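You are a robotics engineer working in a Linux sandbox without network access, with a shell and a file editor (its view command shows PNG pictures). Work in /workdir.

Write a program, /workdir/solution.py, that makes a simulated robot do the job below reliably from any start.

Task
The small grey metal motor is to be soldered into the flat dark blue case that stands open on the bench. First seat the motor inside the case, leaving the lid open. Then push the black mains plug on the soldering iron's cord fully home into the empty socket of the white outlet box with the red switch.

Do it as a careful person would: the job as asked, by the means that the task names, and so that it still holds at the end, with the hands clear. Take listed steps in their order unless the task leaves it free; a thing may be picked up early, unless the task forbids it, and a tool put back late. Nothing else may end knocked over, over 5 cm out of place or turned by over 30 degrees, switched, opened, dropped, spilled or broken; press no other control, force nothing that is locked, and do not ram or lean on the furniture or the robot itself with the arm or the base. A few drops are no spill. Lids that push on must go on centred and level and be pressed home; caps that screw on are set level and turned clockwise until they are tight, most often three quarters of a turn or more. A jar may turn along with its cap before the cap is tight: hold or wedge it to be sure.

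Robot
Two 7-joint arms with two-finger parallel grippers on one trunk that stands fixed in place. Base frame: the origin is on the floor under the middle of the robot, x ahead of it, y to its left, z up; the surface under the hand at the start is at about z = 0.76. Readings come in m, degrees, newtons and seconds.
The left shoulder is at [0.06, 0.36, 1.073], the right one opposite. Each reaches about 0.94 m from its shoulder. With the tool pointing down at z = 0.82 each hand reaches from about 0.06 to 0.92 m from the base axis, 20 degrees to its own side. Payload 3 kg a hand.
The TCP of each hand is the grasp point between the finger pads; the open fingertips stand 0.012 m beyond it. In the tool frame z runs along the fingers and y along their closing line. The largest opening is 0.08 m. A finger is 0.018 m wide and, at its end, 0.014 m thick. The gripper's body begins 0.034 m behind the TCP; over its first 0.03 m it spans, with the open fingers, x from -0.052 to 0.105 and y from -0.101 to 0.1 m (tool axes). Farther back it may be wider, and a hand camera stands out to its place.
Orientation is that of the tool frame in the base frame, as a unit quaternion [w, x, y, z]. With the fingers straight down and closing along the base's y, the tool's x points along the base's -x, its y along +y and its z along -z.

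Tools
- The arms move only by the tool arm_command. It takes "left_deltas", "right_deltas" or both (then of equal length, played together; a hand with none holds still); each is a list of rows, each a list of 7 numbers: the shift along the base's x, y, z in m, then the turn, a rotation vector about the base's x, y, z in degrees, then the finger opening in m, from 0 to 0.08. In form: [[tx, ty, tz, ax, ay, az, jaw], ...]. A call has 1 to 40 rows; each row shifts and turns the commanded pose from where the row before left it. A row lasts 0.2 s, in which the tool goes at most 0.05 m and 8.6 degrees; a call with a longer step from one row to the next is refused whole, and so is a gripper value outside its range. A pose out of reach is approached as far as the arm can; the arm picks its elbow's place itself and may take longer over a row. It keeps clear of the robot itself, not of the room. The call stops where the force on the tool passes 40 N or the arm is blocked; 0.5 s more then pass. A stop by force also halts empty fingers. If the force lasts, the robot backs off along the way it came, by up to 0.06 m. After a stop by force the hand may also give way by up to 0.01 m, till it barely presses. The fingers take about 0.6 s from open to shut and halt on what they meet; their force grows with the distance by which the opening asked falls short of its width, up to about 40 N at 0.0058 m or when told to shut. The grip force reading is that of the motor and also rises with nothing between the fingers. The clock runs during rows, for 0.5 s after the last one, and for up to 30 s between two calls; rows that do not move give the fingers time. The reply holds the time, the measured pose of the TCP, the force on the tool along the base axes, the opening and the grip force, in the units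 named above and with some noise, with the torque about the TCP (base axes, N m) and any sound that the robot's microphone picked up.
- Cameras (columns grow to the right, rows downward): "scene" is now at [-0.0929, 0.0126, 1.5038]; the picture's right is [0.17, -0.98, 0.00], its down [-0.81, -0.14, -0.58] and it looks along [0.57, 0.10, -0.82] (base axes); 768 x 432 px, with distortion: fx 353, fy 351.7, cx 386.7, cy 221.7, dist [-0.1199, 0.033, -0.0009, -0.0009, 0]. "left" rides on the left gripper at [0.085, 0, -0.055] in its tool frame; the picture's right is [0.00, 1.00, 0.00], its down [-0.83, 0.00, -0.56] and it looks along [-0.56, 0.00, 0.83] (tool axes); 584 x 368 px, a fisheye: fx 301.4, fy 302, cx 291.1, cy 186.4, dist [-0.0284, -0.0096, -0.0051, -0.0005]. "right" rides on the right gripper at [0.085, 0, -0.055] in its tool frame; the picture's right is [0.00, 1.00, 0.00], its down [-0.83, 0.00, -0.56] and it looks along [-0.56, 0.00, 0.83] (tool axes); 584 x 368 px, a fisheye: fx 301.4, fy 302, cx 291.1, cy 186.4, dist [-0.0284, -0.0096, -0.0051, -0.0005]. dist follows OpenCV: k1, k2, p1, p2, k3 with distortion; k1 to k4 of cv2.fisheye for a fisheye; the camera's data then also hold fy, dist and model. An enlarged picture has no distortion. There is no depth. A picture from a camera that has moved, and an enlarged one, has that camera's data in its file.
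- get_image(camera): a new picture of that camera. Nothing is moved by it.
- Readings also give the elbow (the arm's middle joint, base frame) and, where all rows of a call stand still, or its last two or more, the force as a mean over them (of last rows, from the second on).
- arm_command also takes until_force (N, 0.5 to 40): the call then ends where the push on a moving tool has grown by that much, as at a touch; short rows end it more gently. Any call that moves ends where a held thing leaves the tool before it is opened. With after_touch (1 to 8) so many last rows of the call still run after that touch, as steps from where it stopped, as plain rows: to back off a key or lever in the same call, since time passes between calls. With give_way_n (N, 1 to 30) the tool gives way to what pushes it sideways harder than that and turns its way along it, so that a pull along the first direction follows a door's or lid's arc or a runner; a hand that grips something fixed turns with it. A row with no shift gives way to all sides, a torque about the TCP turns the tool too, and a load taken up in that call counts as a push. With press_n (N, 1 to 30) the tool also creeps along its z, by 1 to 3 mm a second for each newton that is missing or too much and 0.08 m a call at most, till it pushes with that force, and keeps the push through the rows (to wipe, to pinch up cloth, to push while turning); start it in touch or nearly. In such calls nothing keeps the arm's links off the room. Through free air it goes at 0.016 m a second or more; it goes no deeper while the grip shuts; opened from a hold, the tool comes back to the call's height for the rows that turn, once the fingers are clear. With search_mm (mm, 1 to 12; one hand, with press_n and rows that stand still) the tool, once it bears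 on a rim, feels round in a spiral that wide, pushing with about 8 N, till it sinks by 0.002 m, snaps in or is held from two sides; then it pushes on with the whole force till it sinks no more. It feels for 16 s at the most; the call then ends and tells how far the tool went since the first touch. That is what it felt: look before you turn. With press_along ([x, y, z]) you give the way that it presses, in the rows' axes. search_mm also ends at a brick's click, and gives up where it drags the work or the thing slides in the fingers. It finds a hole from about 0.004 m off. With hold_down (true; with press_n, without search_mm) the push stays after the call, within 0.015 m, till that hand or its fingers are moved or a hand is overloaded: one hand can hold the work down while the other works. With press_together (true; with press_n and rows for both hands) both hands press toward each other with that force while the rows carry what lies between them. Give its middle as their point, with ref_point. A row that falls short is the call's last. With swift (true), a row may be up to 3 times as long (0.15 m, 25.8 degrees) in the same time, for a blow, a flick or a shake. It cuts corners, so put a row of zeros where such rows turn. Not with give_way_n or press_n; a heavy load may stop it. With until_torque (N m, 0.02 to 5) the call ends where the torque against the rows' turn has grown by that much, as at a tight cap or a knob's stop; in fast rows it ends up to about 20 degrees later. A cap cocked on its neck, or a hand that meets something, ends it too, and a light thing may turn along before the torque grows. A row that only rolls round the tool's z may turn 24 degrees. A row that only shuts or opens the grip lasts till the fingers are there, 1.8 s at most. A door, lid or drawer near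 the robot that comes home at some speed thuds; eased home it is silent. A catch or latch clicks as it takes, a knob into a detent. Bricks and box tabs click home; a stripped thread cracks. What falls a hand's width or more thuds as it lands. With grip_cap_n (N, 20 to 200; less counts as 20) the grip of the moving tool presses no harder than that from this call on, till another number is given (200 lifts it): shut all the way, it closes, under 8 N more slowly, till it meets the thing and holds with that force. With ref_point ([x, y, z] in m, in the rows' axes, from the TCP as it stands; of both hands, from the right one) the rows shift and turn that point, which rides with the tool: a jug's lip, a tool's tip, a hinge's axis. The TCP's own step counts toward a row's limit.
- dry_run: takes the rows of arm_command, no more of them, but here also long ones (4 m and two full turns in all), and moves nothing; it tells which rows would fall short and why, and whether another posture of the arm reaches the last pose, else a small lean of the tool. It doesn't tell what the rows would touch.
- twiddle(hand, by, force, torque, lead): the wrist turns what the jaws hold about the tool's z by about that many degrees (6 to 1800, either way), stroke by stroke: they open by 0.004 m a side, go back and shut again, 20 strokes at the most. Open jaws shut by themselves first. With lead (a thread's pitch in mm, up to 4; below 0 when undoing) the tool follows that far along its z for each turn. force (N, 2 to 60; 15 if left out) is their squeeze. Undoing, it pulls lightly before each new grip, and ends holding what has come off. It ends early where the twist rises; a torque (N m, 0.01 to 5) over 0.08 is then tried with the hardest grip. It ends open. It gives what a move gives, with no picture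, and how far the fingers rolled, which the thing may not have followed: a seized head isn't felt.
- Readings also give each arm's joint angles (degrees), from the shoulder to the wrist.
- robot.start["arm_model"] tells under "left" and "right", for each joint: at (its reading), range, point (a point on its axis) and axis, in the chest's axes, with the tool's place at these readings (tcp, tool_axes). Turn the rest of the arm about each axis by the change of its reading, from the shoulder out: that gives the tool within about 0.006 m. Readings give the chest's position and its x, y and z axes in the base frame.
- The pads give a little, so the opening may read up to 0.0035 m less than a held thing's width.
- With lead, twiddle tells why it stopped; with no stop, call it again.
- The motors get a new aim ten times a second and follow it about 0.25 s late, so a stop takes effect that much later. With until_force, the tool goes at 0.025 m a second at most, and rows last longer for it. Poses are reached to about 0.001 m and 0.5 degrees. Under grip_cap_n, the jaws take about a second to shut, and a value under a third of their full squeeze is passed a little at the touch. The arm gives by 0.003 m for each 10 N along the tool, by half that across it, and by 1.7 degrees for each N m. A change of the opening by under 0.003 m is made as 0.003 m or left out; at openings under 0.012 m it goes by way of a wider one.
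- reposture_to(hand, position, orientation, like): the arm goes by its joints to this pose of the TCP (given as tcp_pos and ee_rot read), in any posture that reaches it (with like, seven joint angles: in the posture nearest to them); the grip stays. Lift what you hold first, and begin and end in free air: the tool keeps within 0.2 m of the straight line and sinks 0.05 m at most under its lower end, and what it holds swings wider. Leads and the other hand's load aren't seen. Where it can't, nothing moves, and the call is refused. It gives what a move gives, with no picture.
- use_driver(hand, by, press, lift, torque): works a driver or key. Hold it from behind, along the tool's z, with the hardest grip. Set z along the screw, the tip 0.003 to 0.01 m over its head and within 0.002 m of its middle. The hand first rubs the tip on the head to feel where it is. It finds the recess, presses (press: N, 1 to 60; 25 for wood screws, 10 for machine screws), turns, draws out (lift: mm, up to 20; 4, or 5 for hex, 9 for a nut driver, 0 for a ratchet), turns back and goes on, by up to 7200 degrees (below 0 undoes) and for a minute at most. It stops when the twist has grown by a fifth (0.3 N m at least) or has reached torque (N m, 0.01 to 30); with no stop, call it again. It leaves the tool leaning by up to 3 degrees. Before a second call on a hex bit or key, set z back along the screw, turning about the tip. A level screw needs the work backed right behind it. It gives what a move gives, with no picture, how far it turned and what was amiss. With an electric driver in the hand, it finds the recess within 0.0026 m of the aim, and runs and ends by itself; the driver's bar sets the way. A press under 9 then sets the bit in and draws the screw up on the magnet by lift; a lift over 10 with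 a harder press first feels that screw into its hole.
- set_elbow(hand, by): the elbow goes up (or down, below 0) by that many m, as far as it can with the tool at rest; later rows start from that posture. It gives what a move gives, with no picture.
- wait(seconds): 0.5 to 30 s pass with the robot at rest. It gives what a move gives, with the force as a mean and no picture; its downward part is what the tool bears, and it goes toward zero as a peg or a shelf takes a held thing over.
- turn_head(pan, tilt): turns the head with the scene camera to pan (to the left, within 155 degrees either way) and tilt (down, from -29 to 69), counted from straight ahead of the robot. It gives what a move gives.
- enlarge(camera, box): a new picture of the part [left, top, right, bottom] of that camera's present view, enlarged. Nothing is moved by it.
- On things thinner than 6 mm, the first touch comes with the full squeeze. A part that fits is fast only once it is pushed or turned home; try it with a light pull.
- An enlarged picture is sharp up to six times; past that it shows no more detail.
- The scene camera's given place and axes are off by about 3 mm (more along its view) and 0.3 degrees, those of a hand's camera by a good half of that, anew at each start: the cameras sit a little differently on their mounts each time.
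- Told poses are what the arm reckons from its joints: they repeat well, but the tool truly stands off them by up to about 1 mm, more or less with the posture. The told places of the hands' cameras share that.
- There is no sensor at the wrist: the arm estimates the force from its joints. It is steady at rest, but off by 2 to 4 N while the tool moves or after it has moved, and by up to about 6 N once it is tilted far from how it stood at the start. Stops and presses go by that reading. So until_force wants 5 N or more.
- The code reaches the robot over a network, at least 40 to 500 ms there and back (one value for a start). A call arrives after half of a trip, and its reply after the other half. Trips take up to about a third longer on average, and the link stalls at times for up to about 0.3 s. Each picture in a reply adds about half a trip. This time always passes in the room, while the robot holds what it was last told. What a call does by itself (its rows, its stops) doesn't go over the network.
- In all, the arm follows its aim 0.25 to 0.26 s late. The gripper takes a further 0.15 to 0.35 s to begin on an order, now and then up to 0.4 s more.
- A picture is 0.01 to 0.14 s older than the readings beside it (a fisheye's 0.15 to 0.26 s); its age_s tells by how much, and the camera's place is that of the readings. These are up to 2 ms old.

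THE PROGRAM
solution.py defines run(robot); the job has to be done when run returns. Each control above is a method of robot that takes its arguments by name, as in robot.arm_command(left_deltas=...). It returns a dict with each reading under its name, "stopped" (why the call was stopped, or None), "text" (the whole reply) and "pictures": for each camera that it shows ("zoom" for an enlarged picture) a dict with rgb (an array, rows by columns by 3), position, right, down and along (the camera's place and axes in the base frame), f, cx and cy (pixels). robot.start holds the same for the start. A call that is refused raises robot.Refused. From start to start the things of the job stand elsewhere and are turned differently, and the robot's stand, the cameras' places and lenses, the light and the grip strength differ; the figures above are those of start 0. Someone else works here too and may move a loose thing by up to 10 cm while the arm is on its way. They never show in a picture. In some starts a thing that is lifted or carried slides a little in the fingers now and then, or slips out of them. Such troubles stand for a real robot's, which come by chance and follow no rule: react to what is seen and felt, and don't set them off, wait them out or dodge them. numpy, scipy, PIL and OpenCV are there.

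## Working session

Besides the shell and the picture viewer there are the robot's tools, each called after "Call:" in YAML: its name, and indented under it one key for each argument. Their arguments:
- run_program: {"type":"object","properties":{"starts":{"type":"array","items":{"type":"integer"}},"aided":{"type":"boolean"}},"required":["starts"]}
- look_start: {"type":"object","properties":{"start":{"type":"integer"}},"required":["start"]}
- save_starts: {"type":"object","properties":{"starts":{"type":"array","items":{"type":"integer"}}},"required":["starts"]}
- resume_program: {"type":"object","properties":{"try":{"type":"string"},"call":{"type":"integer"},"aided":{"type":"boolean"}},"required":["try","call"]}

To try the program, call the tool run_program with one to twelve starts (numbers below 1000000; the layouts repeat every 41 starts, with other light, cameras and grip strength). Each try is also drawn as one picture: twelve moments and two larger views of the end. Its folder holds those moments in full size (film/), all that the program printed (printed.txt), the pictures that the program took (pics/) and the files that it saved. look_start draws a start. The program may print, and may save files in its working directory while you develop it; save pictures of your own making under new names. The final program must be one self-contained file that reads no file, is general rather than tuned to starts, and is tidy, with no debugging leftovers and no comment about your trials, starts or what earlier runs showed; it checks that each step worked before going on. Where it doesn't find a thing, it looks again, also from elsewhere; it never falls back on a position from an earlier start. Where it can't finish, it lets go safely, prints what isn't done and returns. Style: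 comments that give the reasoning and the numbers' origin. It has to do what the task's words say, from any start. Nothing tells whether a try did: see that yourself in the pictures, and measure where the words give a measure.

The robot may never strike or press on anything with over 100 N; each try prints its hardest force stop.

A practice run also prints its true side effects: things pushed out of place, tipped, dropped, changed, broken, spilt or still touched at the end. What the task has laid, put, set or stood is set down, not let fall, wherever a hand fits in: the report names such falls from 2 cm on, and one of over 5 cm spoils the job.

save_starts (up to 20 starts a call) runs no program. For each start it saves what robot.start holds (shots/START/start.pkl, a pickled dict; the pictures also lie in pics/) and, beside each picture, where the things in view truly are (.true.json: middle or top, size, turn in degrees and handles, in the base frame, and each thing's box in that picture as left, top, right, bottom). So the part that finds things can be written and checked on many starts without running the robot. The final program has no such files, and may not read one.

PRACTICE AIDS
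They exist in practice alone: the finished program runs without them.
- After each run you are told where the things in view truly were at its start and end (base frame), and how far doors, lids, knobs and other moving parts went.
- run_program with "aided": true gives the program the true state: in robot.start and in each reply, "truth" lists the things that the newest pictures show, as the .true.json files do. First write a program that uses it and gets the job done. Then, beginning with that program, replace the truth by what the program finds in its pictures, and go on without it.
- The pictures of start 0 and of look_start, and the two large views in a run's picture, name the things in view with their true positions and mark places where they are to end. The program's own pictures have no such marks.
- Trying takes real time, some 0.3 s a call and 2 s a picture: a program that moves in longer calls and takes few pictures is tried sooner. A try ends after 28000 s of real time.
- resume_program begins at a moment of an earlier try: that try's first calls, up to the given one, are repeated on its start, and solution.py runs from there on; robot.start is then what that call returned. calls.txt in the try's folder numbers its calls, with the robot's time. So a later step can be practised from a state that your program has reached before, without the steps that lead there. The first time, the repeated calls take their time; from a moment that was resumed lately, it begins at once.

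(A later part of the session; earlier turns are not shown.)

Call:
run_program:
  starts: [168,169,170,171,172,214,174,175,176,177]

```text
start 168: the program ran to its end; ended at 190 s after 149 calls; force stops 0; side effects: none; picture: runs/072_start168/film.png
truly, at the start (base frame, m): small motor middle [0.727, 0.226, 0.77], turned 87.0 degrees; flat bit case middle [0.669, -0.038, 0.768], turned -46.0 degrees; soldering iron plug middle [0.714, 0.081, 0.781], turned -106.0 degrees; socket middle [0.885, 0.04, 0.79], turned -90.0 degrees; blue bottle cap middle [0.75, -0.295, 0.871], turned -90.0 degrees; white solvent dish middle [0.59, -0.29, 0.777], turned -90.0 degrees; alcohol bottle middle [0.75, -0.295, 0.818], turned -90.0 degrees; steel parts dish middle [0.67, -0.18, 0.77], turned -90.0 degrees; soldering iron cord middle [0.599, 0.287, 0.764]; large screwdriver middle [0.71, 0.335, 0.771], turned -15.0 degrees; bit case lid middle [0.639, -0.007, 0.816], turned to 95.0 degrees (shut 0.0, open 95.0); nipper handle middle [0.715, 0.34, 0.778], turned to 29.8 degrees (shut 0.0, open 30.0); spliced stiff wire middle [0.772, -0.194, 0.763], turned -82.0 degrees; small screwdriver middle [0.733, 0.292, 0.767], turned -18.0 degrees; wire nippers middle [0.708, 0.387, 0.767], turned 5.0 degrees; test lamp middle [0.84, -0.145, 0.784], turned -85.0 degrees
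truly, at the end (base frame, m): small motor middle [0.689, -0.043, 0.775], turned -45.0 degrees; flat bit case middle [0.669, -0.038, 0.768], turned -46.0 degrees; soldering iron plug middle [0.885, 0.04, 0.804], turned -90.0 degrees; socket middle [0.885, 0.04, 0.79], turned -90.0 degrees; blue bottle cap middle [0.75, -0.295, 0.871], turned -90.0 degrees; bit case lid middle [0.639, -0.007, 0.816], turned to 95.0 degrees (shut 0.0, open 95.0); soldering iron cord middle [0.654, 0.275, 0.767]; steel parts dish middle [0.67, -0.18, 0.77], turned -90.0 degrees; large screwdriver middle [0.71, 0.335, 0.771], turned -15.0 degrees; white solvent dish middle [0.59, -0.29, 0.777], turned -90.0 degrees; nipper handle middle [0.716, 0.34, 0.778], turned to 29.8 degrees (shut 0.0, open 30.0); alcohol bottle middle [0.75, -0.295, 0.818], turned -90.0 degrees; small screwdriver middle [0.733, 0.292, 0.767], turned -18.0 degrees; spliced stiff wire middle [0.772, -0.194, 0.763], turned -82.0 degrees; wire nippers middle [0.708, 0.387, 0.767], turned 5.0 degrees; red test probe middle [0.77, 0.368, 0.77], turned -138.0 degrees
truly, parts that move: bit case lid turns from 0 (shut) to 95 (open) degrees: 95 at the start, 95 to 95 on the way, 95 at the end; nipper handle turns from 0 (shut) to 30 (open) degrees: 29.8 at the start, 29.8 to 29.8 on the way, 29.8 at the end; tweezer leaf turns from 0 (shut) to 3 (open) degrees: 3.2 at the start, 3.2 to 3.2 on the way, 3.2 at the end; bench outlet switch turns from -12 (shut) to 12 (open) degrees: -12 at the start, -12 to -12 on the way, -12 at the end; stand solder reel turns from -720 (shut) to 720 (open) degrees: 0 at the start, 0 to 0 on the way, 0 at the end; salvage drawer slides from 0 (shut) to 105 (open) mm: 0 at the start, 0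 to 0 on the way, 0 at the end; cells drawer slides from 0 (shut) to 105 (open) mm: 0 at the start, 0 to 0 on the way, 0 at the end; resistors drawer slides from 0 (shut) to 105 (open) mm: 0 at the start, 0 to 0 on the way, 0 at the end
Done.

start 169: the program ran to its end; ended at 190 s after 124 calls; force stops 0; side effects: none; picture: runs/072_start169/film.png
truly, at the start (base frame, m): small motor middle [0.563, 0.2, 0.771], turned -81.0 degrees; flat bit case middle [0.598, 0.115, 0.768], turned 99.0 degrees; soldering iron plug middle [0.705, -0.01, 0.781], turned 1.0 degrees; socket middle [0.885, 0.04, 0.79], turned -90.0 degrees; steel parts dish middle [0.67, -0.18, 0.77], turned -90.0 degrees; bit case lid middle [0.605, 0.071, 0.816], turned to 95.0 degrees (shut 0.0, open 95.0); blue bottle cap middle [0.75, -0.295, 0.871], turned -90.0 degrees; white solvent dish middle [0.59, -0.29, 0.777], turned -90.0 degrees; alcohol bottle middle [0.75, -0.295, 0.818], turned -90.0 degrees; soldering iron cord middle [0.596, 0.257, 0.765]; spliced stiff wire middle [0.772, -0.194, 0.763], turned -82.0 degrees; large screwdriver middle [0.71, 0.335, 0.771], turned -15.0 degrees; test lamp middle [0.84, -0.145, 0.784], turned -85.0 degrees; nipper handle middle [0.715, 0.34, 0.778], turned to 29.8 degrees (shut 0.0, open 30.0); wire nippers middle [0.708, 0.387, 0.767], turned 5.0 degrees; bench outlet switch middle [0.886, -0.026, 0.796], turned to -12.0 degrees (shut -12.0, open 12.0)
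truly, at the end (base frame, m): small motor middle [0.6, 0.111, 0.775], turned -82.0 degrees; flat bit case middle [0.598, 0.115, 0.768], turned 99.0 degrees; soldering iron plug middle [0.885, 0.04, 0.804], turned -90.0 degrees; socket middle [0.885, 0.04, 0.79], turned -90.0 degrees; blue bottle cap middle [0.75, -0.295, 0.871], turned -90.0 degrees; soldering iron cord middle [0.624, 0.274, 0.768]; steel parts dish middle [0.67, -0.18, 0.77], turned -90.0 degrees; bit case lid middle [0.605, 0.071, 0.816], turned to 95.0 degrees (shut 0.0, open 95.0); large screwdriver middle [0.71, 0.335, 0.771], turned -15.0 degrees; white solvent dish middle [0.59, -0.29, 0.777], turned -90.0 degrees; nipper handle middle [0.716, 0.34, 0.778], turned to 29.8 degrees (shut 0.0, open 30.0); alcohol bottle middle [0.75, -0.295, 0.818], turned -90.0 degrees; small screwdriver middle [0.733, 0.292, 0.767], turned -18.0 degrees; spliced stiff wire middle [0.772, -0.194, 0.763], turned -82.0 degrees; wire nippers middle [0.708, 0.387, 0.767], turned 5.0 degrees; red test probe middle [0.77, 0.368, 0.77], turned -138.0 degrees
truly, parts that move: bit case lid turns from 0 (shut) to 95 (open) degrees: 95 at the start, 95 to 95 on the way, 95 at the end; nipper handle turns from 0 (shut) to 30 (open) degrees: 29.8 at the start, 29.8 to 29.8 on the way, 29.8 at the end; bench outlet switch turns from -12 (shut) to 12 (open) degrees: -12 at the start, -12 to -12 on the way, -12 at the end; iron temperature wheel turns from -125 (shut) to 125 (open) degrees: 25 at the start, 25 to 25 on the way, 25 at the end; tweezer leaf turns from 0 (shut) to 3 (open) degrees: 3.2 at the start, 3.2 to 3.2 on the way, 3.2 at the end; stand solder reel turns from -720 (shut) to 720 (open) degrees: 0 at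 the start, 0 to 0 on the way, 0 at the end; cells drawer slides from 0 (shut) to 105 (open) mm: 0 at the start, 0 to 0 on the way, 0 at the end; salvage drawer slides from 0 (shut) to 105 (open) mm: 0 at the start, 0 to 0 on the way, 0 at the end
Done.

start 170: the program ran to its end; ended at 240 s after 150 calls; force stops 0; side effects: none; picture: runs/072_start170/film.png
truly, at the start (base frame, m): small motor middle [0.418, 0.036, 0.77], turned -72.0 degrees; flat bit case middle [0.67, -0.024, 0.768], turned 55.0 degrees; soldering iron plug middle [0.748, -0.127, 0.781], turned -121.0 degrees; socket middle [0.885, -0.01, 0.79], turned -90.0 degrees; bit case lid middle [0.645, -0.06, 0.816], turned to 95.0 degrees (shut 0.0, open 95.0); soldering iron cord middle [0.605, 0.21, 0.765]; large screwdriver middle [0.71, 0.285, 0.771], turned -15.0 degrees; nipper handle middle [0.715, 0.29, 0.778], turned to 29.8 degrees (shut 0.0, open 30.0); white solvent dish middle [0.59, -0.34, 0.777], turned -90.0 degrees; small screwdriver middle [0.733, 0.242, 0.767], turned -18.0 degrees; steel parts dish middle [0.67, -0.23, 0.77], turned -90.0 degrees; blue bottle cap middle [0.75, -0.345, 0.871], turned -90.0 degrees; wire nippers middle [0.708, 0.337, 0.767], turned 5.0 degrees; red test probe middle [0.77, 0.319, 0.77], turned -137.0 degrees; old toothbrush middle [0.793, 0.304, 0.767], turned -37.0 degrees; alcohol bottle middle [0.75, -0.345, 0.818], turned -90.0 degrees
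truly, at the end (base frame, m): small motor middle [0.666, -0.027, 0.775], turned -125.0 degrees; flat bit case middle [0.67, -0.024, 0.768], turned 55.0 degrees; soldering iron plug middle [0.885, -0.01, 0.804], turned -90.0 degrees; socket middle [0.885, -0.01, 0.79], turned -90.0 degrees; blue bottle cap middle [0.75, -0.345, 0.871], turned -90.0 degrees; bit case lid middle [0.645, -0.06, 0.816], turned to 95.0 degrees (shut 0.0, open 95.0); soldering iron cord middle [0.622, 0.234, 0.767]; steel parts dish middle [0.67, -0.23, 0.77], turned -90.0 degrees; large screwdriver middle [0.71, 0.285, 0.771], turned -15.0 degrees; white solvent dish middle [0.59, -0.34, 0.777], turned -90.0 degrees; nipper handle middle [0.715, 0.29, 0.778], turned to 29.8 degrees (shut 0.0, open 30.0); alcohol bottle middle [0.75, -0.345, 0.818], turned -90.0 degrees; small screwdriver middle [0.733, 0.242, 0.767], turned -18.0 degrees; wire nippers middle [0.708, 0.337, 0.767], turned 5.0 degrees; spliced stiff wire middle [0.772, -0.244, 0.763], turned -82.0 degrees; red test probe middle [0.77, 0.319, 0.77], turned -137.0 degrees
truly, parts that move: bit case lid turns from 0 (shut) to 95 (open) degrees: 95 at the start, 95 to 95 on the way, 95 at the end; nipper handle turns from 0 (shut) to 30 (open) degrees: 29.8 at the start, 29.8 to 29.8 on the way, 29.8 at the end; iron temperature wheel turns from -125 (shut) to 125 (open) degrees: 25 at the start, 25 to 25 on the way, 25 at the end; bench outlet switch turns from -12 (shut) to 12 (open) degrees: -12 at the start, -12 to -12 on the way, -12 at the end; cells drawer slides from 0 (shut) to 105 (open) mm: 0 at the start, 0 to 0 on the way, 0 at the end; capacitors drawer slides from 0 (shut) to 105 (open) mm: 0 at the start,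 0 to 0 on the way, 0 at the end; salvage drawer slides from 0 (shut) to 105 (open) mm: 0 at the start, 0 to 0 on the way, 0 at the end; relays drawer slides from 0 (shut) to 105 (open) mm: 0 at the start, 0 to 0 on the way, 0 at the end
Done.

start 171: the program ran to its end; ended at 267 s after 175 calls; force stops 0; side effects: none; picture: runs/072_start171/film.png
truly, at the start (base frame, m): small motor middle [0.604, 0.238, 0.77], turned 55.0 degrees; flat bit case middle [0.545, 0.111, 0.768], turned 116.0 degrees; soldering iron plug middle [0.549, -0.003, 0.781], turned 171.0 degrees; socket middle [0.885, 0.04, 0.79], turned -90.0 degrees; blue bottle cap middle [0.75, -0.295, 0.871], turned -90.0 degrees; white solvent dish middle [0.59, -0.29, 0.777], turned -90.0 degrees; steel parts dish middle [0.67, -0.18, 0.77], turned -90.0 degrees; alcohol bottle middle [0.75, -0.295, 0.818], turned -90.0 degrees; spliced stiff wire middle [0.772, -0.194, 0.763], turned -82.0 degrees; soldering iron cord middle [0.575, 0.278, 0.765]; bit case lid middle [0.564, 0.071, 0.816], turned to 95.0 degrees (shut 0.0, open 95.0); large screwdriver middle [0.71, 0.335, 0.771], turned -15.0 degrees; test lamp middle [0.84, -0.145, 0.784], turned -85.0 degrees; nipper handle middle [0.715, 0.34, 0.778], turned to 29.8 degrees (shut 0.0, open 30.0); small screwdriver middle [0.733, 0.292, 0.767], turned -18.0 degrees; wire nippers middle [0.708, 0.387, 0.767], turned 5.0 degrees
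truly, at the end (base frame, m): small motor middle [0.54, 0.117, 0.775], turned 27.0 degrees; flat bit case middle [0.545, 0.111, 0.768], turned 116.0 degrees; soldering iron plug middle [0.885, 0.04, 0.804], turned -90.0 degrees; socket middle [0.885, 0.04, 0.79], turned -90.0 degrees; blue bottle cap middle [0.75, -0.295, 0.871], turned -90.0 degrees; soldering iron cord middle [0.617, 0.287, 0.768]; steel parts dish middle [0.67, -0.18, 0.77], turned -90.0 degrees; large screwdriver middle [0.71, 0.335, 0.771], turned -15.0 degrees; bit case lid middle [0.564, 0.071, 0.816], turned to 95.0 degrees (shut 0.0, open 95.0); white solvent dish middle [0.59, -0.29, 0.777], turned -90.0 degrees; nipper handle middle [0.716, 0.34, 0.778], turned to 29.8 degrees (shut 0.0, open 30.0); alcohol bottle middle [0.75, -0.295, 0.818], turned -90.0 degrees; small screwdriver middle [0.733, 0.292, 0.767], turned -18.0 degrees; spliced stiff wire middle [0.772, -0.194, 0.763], turned -82.0 degrees; wire nippers middle [0.708, 0.387, 0.767], turned 5.0 degrees; red test probe middle [0.77, 0.368, 0.77], turned -138.0 degrees
truly, parts that move: bit case lid turns from 0 (shut) to 95 (open) degrees: 95 at the start, 95 to 95 on the way, 95 at the end; nipper handle turns from 0 (shut) to 30 (open) degrees: 29.8 at the start, 29.8 to 29.8 on the way, 29.8 at the end; tweezer leaf turns from 0 (shut) to 3 (open) degrees: 3.2 at the start, 3.2 to 3.2 on the way, 3.2 at the end; bench outlet switch turns from -12 (shut) to 12 (open) degrees: -12 at the start, -12 to -12 on the way, -12 at the end; stand solder reel turns from -720 (shut) to 720 (open) degrees: 0 at the start, 0 to 0 on the way, 0 at the end; cells drawer slides from 0 (shut) to 105 (open) mm: 0 at the start, 0 to 0 on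 the way, 0 at the end; salvage drawer slides from 0 (shut) to 105 (open) mm: 0 at the start, 0 to 0 on the way, 0 at the end; resistors drawer slides from 0 (shut) to 105 (open) mm: 0 at the start, 0 to 0 on the way, 0 at the end
Setback: stopped in row 6 (left hand): the held thing left the tool; the commanded pose is now the measured one
Done.

start 172: the program ran to its end; ended at 179 s after 113 calls; force stops 0; side effects: none; picture: runs/072_start172/film.png
truly, at the start (base frame, m): small motor middle [0.676, 0.219, 0.77], turned 176.0 degrees; flat bit case middle [0.571, 0.004, 0.768], turned 169.0 degrees; soldering iron plug middle [0.659, 0.088, 0.781], turned 145.0 degrees; socket middle [0.885, 0.09, 0.79], turned -90.0 degrees; bit case lid middle [0.614, -0.005, 0.816], turned to 95.0 degrees (shut 0.0, open 95.0); blue bottle cap middle [0.75, -0.245, 0.871], turned -90.0 degrees; white solvent dish middle [0.59, -0.24, 0.777], turned -90.0 degrees; steel parts dish middle [0.67, -0.13, 0.77], turned -90.0 degrees; soldering iron cord middle [0.607, 0.347, 0.765]; large screwdriver middle [0.71, 0.385, 0.771], turned -15.0 degrees; alcohol bottle middle [0.75, -0.245, 0.818], turned -90.0 degrees; spliced stiff wire middle [0.772, -0.144, 0.763], turned -82.0 degrees; nipper handle middle [0.715, 0.39, 0.778], turned to 29.8 degrees (shut 0.0, open 30.0); small screwdriver middle [0.733, 0.342, 0.767], turned -18.0 degrees; wire nippers middle [0.708, 0.437, 0.767], turned 5.0 degrees; test lamp middle [0.84, -0.095, 0.784], turned -85.0 degrees
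truly, at the end (base frame, m): small motor middle [0.572, 0.002, 0.774], turned -12.0 degrees; flat bit case middle [0.571, 0.004, 0.768], turned 169.0 degrees; soldering iron plug middle [0.885, 0.09, 0.804], turned -90.0 degrees; socket middle [0.885, 0.09, 0.79], turned -90.0 degrees; blue bottle cap middle [0.75, -0.245, 0.871], turned -90.0 degrees; bit case lid middle [0.614, -0.005, 0.816], turned to 95.0 degrees (shut 0.0, open 95.0); soldering iron cord middle [0.627, 0.313, 0.772]; steel parts dish middle [0.67, -0.13, 0.77], turned -90.0 degrees; large screwdriver middle [0.71, 0.385, 0.771], turned -15.0 degrees; white solvent dish middle [0.59, -0.24, 0.777], turned -90.0 degrees; nipper handle middle [0.715, 0.39, 0.778], turned to 29.8 degrees (shut 0.0, open 30.0); alcohol bottle middle [0.75, -0.245, 0.818], turned -90.0 degrees; small screwdriver middle [0.733, 0.342, 0.767], turned -18.0 degrees; wire nippers middle [0.708, 0.437, 0.767], turned 5.0 degrees; spliced stiff wire middle [0.772, -0.144, 0.763], turned -82.0 degrees; red test probe middle [0.77, 0.419, 0.77], turned -137.0 degrees
truly, parts that move: bit case lid turns from 0 (shut) to 95 (open) degrees: 95 at the start, 95 to 95 on the way, 95 at the end; nipper handle turns from 0 (shut) to 30 (open) degrees: 29.8 at the start, 29.8 to 29.8 on the way, 29.8 at the end; iron temperature wheel turns from -125 (shut) to 125 (open) degrees: 25 at the start, 25 to 25 on the way, 25 at the end; tweezer leaf turns from 0 (shut) to 3 (open) degrees: 3.2 at the start, 3.2 to 3.2 on the way, 3.2 at the end; bench outlet switch turns from -12 (shut) to 12 (open) degrees: -12 at the start, -12 to -12 on the way, -12 at the end; stand solder reel turns from -720 (shut) to 720 (open) degrees: 0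 at the start, 0 to 0 on the way, 0 at the end; salvage drawer slides from 0 (shut) to 105 (open) mm: 0 at the start, 0 to 0 on the way, 0 at the end; sleeves drawer slides from 0 (shut) to 105 (open) mm: 0 at the start, 0 to 0 on the way, 0 at the end
Done.

start 214: the program ran to its end; ended at 232 s after 149 calls; force stops 0; side effects: none; picture: runs/072_start214/film.png
truly, at the start (base frame, m): small motor middle [0.292, 0.055, 0.77], turned -71.0 degrees; flat bit case middle [0.71, 0.073, 0.768], turned 12.0 degrees; soldering iron plug middle [0.66, -0.068, 0.781], turned -89.0 degrees; socket middle [0.885, 0.04, 0.79], turned -90.0 degrees; blue bottle cap middle [0.75, -0.295, 0.871], turned -90.0 degrees; soldering iron cord middle [0.566, 0.253, 0.765]; large screwdriver middle [0.71, 0.335, 0.771], turned -15.0 degrees; white solvent dish middle [0.59, -0.29, 0.777], turned -90.0 degrees; alcohol bottle middle [0.75, -0.295, 0.818], turned -90.0 degrees; steel parts dish middle [0.67, -0.18, 0.77], turned -90.0 degrees; nipper handle middle [0.715, 0.34, 0.778], turned to 29.8 degrees (shut 0.0, open 30.0); wire nippers middle [0.708, 0.387, 0.767], turned 5.0 degrees; small screwdriver middle [0.733, 0.292, 0.767], turned -18.0 degrees; spliced stiff wire middle [0.772, -0.194, 0.763], turned -82.0 degrees; bit case lid middle [0.667, 0.063, 0.816], turned to 95.0 degrees (shut 0.0, open 95.0); red test probe middle [0.77, 0.368, 0.77], turned -137.0 degrees
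truly, at the end (base frame, m): small motor middle [0.721, 0.074, 0.775], turned 11.0 degrees; flat bit case middle [0.711, 0.07, 0.768], turned 11.0 degrees; soldering iron plug middle [0.885, 0.04, 0.804], turned -90.0 degrees; socket middle [0.885, 0.04, 0.79], turned -90.0 degrees; blue bottle cap middle [0.75, -0.295, 0.871], turned -90.0 degrees; soldering iron cord middle [0.61, 0.276, 0.772]; steel parts dish middle [0.67, -0.18, 0.77], turned -90.0 degrees; large screwdriver middle [0.71, 0.335, 0.771], turned -15.0 degrees; white solvent dish middle [0.59, -0.29, 0.777], turned -90.0 degrees; nipper handle middle [0.715, 0.34, 0.778], turned to 29.8 degrees (shut 0.0, open 30.0); bit case lid middle [0.667, 0.062, 0.816], turned to 95.0 degrees (shut 0.0, open 95.0); alcohol bottle middle [0.75, -0.295, 0.818], turned -90.0 degrees; small screwdriver middle [0.733, 0.292, 0.767], turned -18.0 degrees; spliced stiff wire middle [0.772, -0.194, 0.763], turned -82.0 degrees; wire nippers middle [0.708, 0.387, 0.767], turned 5.0 degrees; red test probe middle [0.77, 0.368, 0.77], turned -137.0 degrees
truly, parts that move: nipper handle turns from 0 (shut) to 30 (open) degrees: 29.8 at the start, 29.8 to 29.8 on the way, 29.8 at the end; bit case lid turns from 0 (shut) to 95 (open) degrees: 95 at the start, 95 to 95 on the way, 95 at the end; tweezer leaf turns from 0 (shut) to 3 (open) degrees: 3.2 at the start, 3.2 to 3.2 on the way, 3.2 at the end; iron temperature wheel turns from -125 (shut) to 125 (open) degrees: 25 at the start, 25 to 25 on the way, 25 at the end; bench outlet switch turns from -12 (shut) to 12 (open) degrees: -12 at the start, -12 to -12 on the way, -12 at the end; stand solder reel turns from -720 (shut) to 720 (open) degrees: 0 at the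 start, 0 to 0 on the way, 0 at the end; cells drawer slides from 0 (shut) to 105 (open) mm: 0 at the start, 0 to 0 on the way, 0 at the end; salvage drawer slides from 0 (shut) to 105 (open) mm: 0 at the start, 0 to 0 on the way, 0 at the end
Setback: stopped in row 5 (left hand): the held thing left the tool; the commanded pose is now the measured one
Done.

start 174: the program ran to its end; ended at 226 s after 141 calls; force stops 0; side effects: none; picture: runs/072_start174/film.png
truly, at the start (base frame, m): small motor middle [0.591, 0.185, 0.77], turned -171.0 degrees; flat bit case middle [0.653, 0.002, 0.768], turned -83.0 degrees; soldering iron plug middle [0.608, 0.13, 0.781], turned 4.0 degrees; socket middle [0.885, 0.04, 0.79], turned -90.0 degrees; large screwdriver middle [0.71, 0.335, 0.771], turned -15.0 degrees; soldering iron cord middle [0.588, 0.283, 0.765]; nipper handle middle [0.715, 0.34, 0.778], turned to 29.8 degrees (shut 0.0, open 30.0); wire nippers middle [0.708, 0.387, 0.767], turned 5.0 degrees; small screwdriver middle [0.733, 0.292, 0.767], turned -18.0 degrees; red test probe middle [0.77, 0.368, 0.77], turned -137.0 degrees; black test probe middle [0.759, 0.439, 0.766], turned 10.0 degrees; black meter lead middle [0.673, 0.531, 0.763]; bit case lid middle [0.648, 0.045, 0.816], turned to 95.0 degrees (shut 0.0, open 95.0); tweezer leaf middle [0.702, 0.529, 0.769], turned to 3.2 degrees (shut 0.0, open 3.0); curved tweezers middle [0.707, 0.532, 0.765], turned 46.0 degrees; red meter plug middle [0.781, 0.492, 0.793], turned -87.0 degrees
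truly, at the end (base frame, m): small motor middle [0.652, -0.004, 0.775], turned 7.0 degrees; flat bit case middle [0.653, 0.002, 0.768], turned -83.0 degrees; soldering iron plug middle [0.885, 0.04, 0.804], turned -90.0 degrees; socket middle [0.885, 0.04, 0.79], turned -90.0 degrees; blue bottle cap middle [0.75, -0.295, 0.871], turned -90.0 degrees; soldering iron cord middle [0.639, 0.27, 0.767]; steel parts dish middle [0.67, -0.18, 0.77], turned -90.0 degrees; large screwdriver middle [0.71, 0.335, 0.771], turned -15.0 degrees; white solvent dish middle [0.59, -0.29, 0.777], turned -90.0 degrees; nipper handle middle [0.716, 0.34, 0.778], turned to 29.8 degrees (shut 0.0, open 30.0); alcohol bottle middle [0.75, -0.295, 0.818], turned -90.0 degrees; small screwdriver middle [0.733, 0.292, 0.767], turned -18.0 degrees; bit case lid middle [0.648, 0.045, 0.816], turned to 95.0 degrees (shut 0.0, open 95.0); spliced stiff wire middle [0.772, -0.194, 0.763], turned -82.0 degrees; wire nippers middle [0.708, 0.387, 0.767], turned 5.0 degrees; red test probe middle [0.77, 0.368, 0.77], turned -138.0 degrees
truly, parts that move: nipper handle turns from 0 (shut) to 30 (open) degrees: 29.8 at the start, 29.8 to 29.8 on the way, 29.8 at the end; bit case lid turns from 0 (shut) to 95 (open) degrees: 95 at the start, 95 to 95 on the way, 95 at the end; tweezer leaf turns from 0 (shut) to 3 (open) degrees: 3.2 at the start, 3.2 to 3.2 on the way, 3.2 at the end; iron temperature wheel turns from -125 (shut) to 125 (open) degrees: 25 at the start, 25 to 25 on the way, 25 at the end; bench outlet switch turns from -12 (shut) to 12 (open) degrees: -12 at the start, -12 to -12 on the way, -12 at the end; stand solder reel turns from -720 (shut) to 720 (open) degrees: 0 at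 the start, 0 to 0 on the way, 0 at the end; cells drawer slides from 0 (shut) to 105 (open) mm: 0 at the start, 0 to 0 on the way, 0 at the end; salvage drawer slides from 0 (shut) to 105 (open) mm: 0 at the start, 0 to 0 on the way, 0 at the end
Done.

start 175: the program ran to its end; ended at 201 s after 143 calls; force stops 0; side effects: none; picture: runs/072_start175/film.png
truly, at the start (base frame, m): small motor middle [0.377, -0.005, 0.77], turned 73.0 degrees; flat bit case middle [0.638, 0.152, 0.768], turned -91.0 degrees; soldering iron plug middle [0.682, 0.062, 0.781], turned 155.0 degrees; socket middle [0.885, 0.04, 0.79], turned -90.0 degrees; bit case lid middle [0.639, 0.196, 0.816], turned to 95.0 degrees (shut 0.0, open 95.0); blue bottle cap middle [0.75, -0.295, 0.871], turned -90.0 degrees; soldering iron cord middle [0.611, 0.307, 0.765]; large screwdriver middle [0.71, 0.335, 0.771], turned -15.0 degrees; steel parts dish middle [0.67, -0.18, 0.77], turned -90.0 degrees; white solvent dish middle [0.59, -0.29, 0.777], turned -90.0 degrees; alcohol bottle middle [0.75, -0.295, 0.818], turned -90.0 degrees; nipper handle middle [0.715, 0.34, 0.778], turned to 29.8 degrees (shut 0.0, open 30.0); small screwdriver middle [0.733, 0.292, 0.767], turned -18.0 degrees; wire nippers middle [0.708, 0.387, 0.767], turned 5.0 degrees; spliced stiff wire middle [0.772, -0.194, 0.763], turned -82.0 degrees; test lamp middle [0.84, -0.145, 0.784], turned -85.0 degrees
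truly, at the end (base frame, m): small motor middle [0.639, 0.146, 0.775], turned 89.0 degrees; flat bit case middle [0.638, 0.152, 0.768], turned -91.0 degrees; soldering iron plug middle [0.885, 0.04, 0.804], turned -90.0 degrees; socket middle [0.885, 0.04, 0.79], turned -90.0 degrees; bit case lid middle [0.639, 0.196, 0.816], turned to 95.0 degrees (shut 0.0, open 95.0); blue bottle cap middle [0.75, -0.295, 0.871], turned -90.0 degrees; soldering iron cord middle [0.641, 0.269, 0.773]; steel parts dish middle [0.67, -0.18, 0.77], turned -90.0 degrees; large screwdriver middle [0.71, 0.335, 0.771], turned -15.0 degrees; white solvent dish middle [0.59, -0.29, 0.777], turned -90.0 degrees; nipper handle middle [0.715, 0.34, 0.778], turned to 29.8 degrees (shut 0.0, open 30.0); alcohol bottle middle [0.75, -0.295, 0.818], turned -90.0 degrees; small screwdriver middle [0.733, 0.292, 0.767], turned -18.0 degrees; wire nippers middle [0.708, 0.387, 0.767], turned 5.0 degrees; spliced stiff wire middle [0.772, -0.194, 0.763], turned -82.0 degrees; red test probe middle [0.77, 0.368, 0.77], turned -137.0 degrees
truly, parts that move: bit case lid turns from 0 (shut) to 95 (open) degrees: 95 at the start, 95 to 95 on the way, 95 at the end; nipper handle turns from 0 (shut) to 30 (open) degrees: 29.8 at the start, 29.8 to 29.8 on the way, 29.8 at the end; iron temperature wheel turns from -125 (shut) to 125 (open) degrees: 25 at the start, 25 to 25 on the way, 25 at the end; bench outlet switch turns from -12 (shut) to 12 (open) degrees: -12 at the start, -12 to -12 on the way, -12 at the end; tweezer leaf turns from 0 (shut) to 3 (open) degrees: 3.2 at the start, 3.2 to 3.2 on the way, 3.2 at the end; stand solder reel turns from -720 (shut) to 720 (open) degrees: 0 at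 the start, 0 to 0 on the way, 0 at the end; salvage drawer slides from 0 (shut) to 105 (open) mm: 0 at the start, 0 to 0 on the way, 0 at the end; sleeves drawer slides from 0 (shut) to 105 (open) mm: 0 at the start, 0 to 0 on the way, 0 at the end
Setback: the motor isn't where it was
Done.

start 176: the program ran to its end; ended at 199 s after 113 calls; force stops 0; side effects: none; picture: runs/072_start176/film.png
truly, at the start (base frame, m): small motor middle [0.469, 0.207, 0.77], turned -134.0 degrees; flat bit case middle [0.612, -0.053, 0.768], turned 67.0 degrees; soldering iron plug middle [0.742, -0.038, 0.781], turned -68.0 degrees; socket middle [0.885, 0.04, 0.79], turned -90.0 degrees; bit case lid middle [0.595, -0.094, 0.816], turned to 95.0 degrees (shut 0.0, open 95.0); blue bottle cap middle [0.75, -0.295, 0.871], turned -90.0 degrees; white solvent dish middle [0.59, -0.29, 0.777], turned -90.0 degrees; soldering iron cord middle [0.597, 0.262, 0.765]; large screwdriver middle [0.71, 0.335, 0.771], turned -15.0 degrees; steel parts dish middle [0.67, -0.18, 0.77], turned -90.0 degrees; alcohol bottle middle [0.75, -0.295, 0.818], turned -90.0 degrees; nipper handle middle [0.715, 0.34, 0.778], turned to 29.8 degrees (shut 0.0, open 30.0); small screwdriver middle [0.733, 0.292, 0.767], turned -18.0 degrees; wire nippers middle [0.708, 0.387, 0.767], turned 5.0 degrees; spliced stiff wire middle [0.772, -0.194, 0.763], turned -82.0 degrees; red test probe middle [0.77, 0.368, 0.77], turned -137.0 degrees
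truly, at the end (base frame, m): small motor middle [0.614, -0.046, 0.775], turned 67.0 degrees; flat bit case middle [0.612, -0.053, 0.768], turned 67.0 degrees; soldering iron plug middle [0.885, 0.04, 0.804], turned -90.0 degrees; socket middle [0.885, 0.04, 0.79], turned -90.0 degrees; bit case lid middle [0.595, -0.094, 0.816], turned to 95.0 degrees (shut 0.0, open 95.0); blue bottle cap middle [0.75, -0.295, 0.871], turned -90.0 degrees; soldering iron cord middle [0.622, 0.283, 0.767]; steel parts dish middle [0.67, -0.18, 0.77], turned -90.0 degrees; large screwdriver middle [0.71, 0.335, 0.771], turned -15.0 degrees; white solvent dish middle [0.59, -0.29, 0.777], turned -90.0 degrees; nipper handle middle [0.715, 0.34, 0.778], turned to 29.8 degrees (shut 0.0, open 30.0); alcohol bottle middle [0.75, -0.295, 0.818], turned -90.0 degrees; small screwdriver middle [0.733, 0.292, 0.767], turned -18.0 degrees; spliced stiff wire middle [0.772, -0.194, 0.763], turned -82.0 degrees; wire nippers middle [0.708, 0.387, 0.767], turned 5.0 degrees; red test probe middle [0.77, 0.368, 0.77], turned -137.0 degrees
truly, parts that move: bit case lid turns from 0 (shut) to 95 (open) degrees: 95 at the start, 95 to 95 on the way, 95 at the end; nipper handle turns from 0 (shut) to 30 (open) degrees: 29.8 at the start, 29.8 to 29.8 on the way, 29.8 at the end; tweezer leaf turns from 0 (shut) to 3 (open) degrees: 3.2 at the start, 3.2 to 3.2 on the way, 3.2 at the end; iron temperature wheel turns from -125 (shut) to 125 (open) degrees: 25 at the start, 25 to 25 on the way, 25 at the end; bench outlet switch turns from -12 (shut) to 12 (open) degrees: -12 at the start, -12 to -12 on the way, -12 at the end; cells drawer slides from 0 (shut) to 105 (open) mm: 0 at the start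, 0 to 0 on the way, 0 at the end; stand solder reel turns from -720 (shut) to 720 (open) degrees: 0 at the start, 0 to 0 on the way, 0 at the end; salvage drawer slides from 0 (shut) to 105 (open) mm: 0 at the start, 0 to 0 on the way, 0 at the end
Done.

start 177: the program ran to its end; ended at 232 s after 139 calls; force stops 0; side effects: none; picture: runs/072_start177/film.png
truly, at the start (base frame, m): small motor middle [0.361, 0.098, 0.77], turned 40.0 degrees; flat bit case middle [0.575, 0.021, 0.768], turned 64.0 degrees; soldering iron plug middle [0.692, 0.072, 0.781], turned 76.0 degrees; socket middle [0.885, 0.04, 0.79], turned -90.0 degrees; large screwdriver middle [0.71, 0.335, 0.771], turned -15.0 degrees; soldering iron cord middle [0.614, 0.295, 0.765]; blue bottle cap middle [0.75, -0.295, 0.871], turned -90.0 degrees; white solvent dish middle [0.59, -0.29, 0.777], turned -90.0 degrees; nipper handle middle [0.715, 0.34, 0.778], turned to 29.8 degrees (shut 0.0, open 30.0); bit case lid middle [0.556, -0.019, 0.816], turned to 95.0 degrees (shut 0.0, open 95.0); wire nippers middle [0.708, 0.387, 0.767], turned 5.0 degrees; small screwdriver middle [0.733, 0.292, 0.767], turned -18.0 degrees; steel parts dish middle [0.67, -0.18, 0.77], turned -90.0 degrees; alcohol bottle middle [0.75, -0.295, 0.818], turned -90.0 degrees; red test probe middle [0.77, 0.368, 0.77], turned -137.0 degrees; black test probe middle [0.759, 0.439, 0.766], turned 10.0 degrees
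truly, at the end (base frame, m): small motor middle [0.571, 0.02, 0.775], turned -117.0 degrees; flat bit case middle [0.575, 0.021, 0.768], turned 64.0 degrees; soldering iron plug middle [0.885, 0.04, 0.804], turned -90.0 degrees; socket middle [0.885, 0.04, 0.79], turned -90.0 degrees; blue bottle cap middle [0.75, -0.295, 0.871], turned -90.0 degrees; bit case lid middle [0.556, -0.019, 0.816], turned to 95.0 degrees (shut 0.0, open 95.0); soldering iron cord middle [0.63, 0.261, 0.768]; steel parts dish middle [0.67, -0.18, 0.77], turned -90.0 degrees; large screwdriver middle [0.71, 0.335, 0.771], turned -15.0 degrees; white solvent dish middle [0.59, -0.29, 0.777], turned -90.0 degrees; nipper handle middle [0.715, 0.34, 0.778], turned to 29.8 degrees (shut 0.0, open 30.0); alcohol bottle middle [0.75, -0.295, 0.818], turned -90.0 degrees; small screwdriver middle [0.733, 0.292, 0.767], turned -18.0 degrees; wire nippers middle [0.708, 0.387, 0.767], turned 5.0 degrees; spliced stiff wire middle [0.772, -0.194, 0.763], turned -82.0 degrees; red test probe middle [0.77, 0.368, 0.77], turned -137.0 degrees
truly, parts that move: nipper handle turns from 0 (shut) to 30 (open) degrees: 29.8 at the start, 29.8 to 29.8 on the way, 29.8 at the end; bit case lid turns from 0 (shut) to 95 (open) degrees: 95 at the start, 95 to 95 on the way, 95 at the end; tweezer leaf turns from 0 (shut) to 3 (open) degrees: 3.2 at the start, 3.2 to 3.2 on the way, 3.2 at the end; iron temperature wheel turns from -125 (shut) to 125 (open) degrees: 25 at the start, 25 to 25 on the way, 25 at the end; bench outlet switch turns from -12 (shut) to 12 (open) degrees: -12 at the start, -12 to -12 on the way, -12 at the end; stand solder reel turns from -720 (shut) to 720 (open) degrees: 0 at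 the start, 0 to 0 on the way, 0 at the end; salvage drawer slides from 0 (shut) to 105 (open) mm: 0 at the start, 0 to 0 on the way, 0 at the end; sleeves drawer slides from 0 (shut) to 105 (open) mm: 0 at the start, 0 to 0 on the way, 0 at the end
Done.
```

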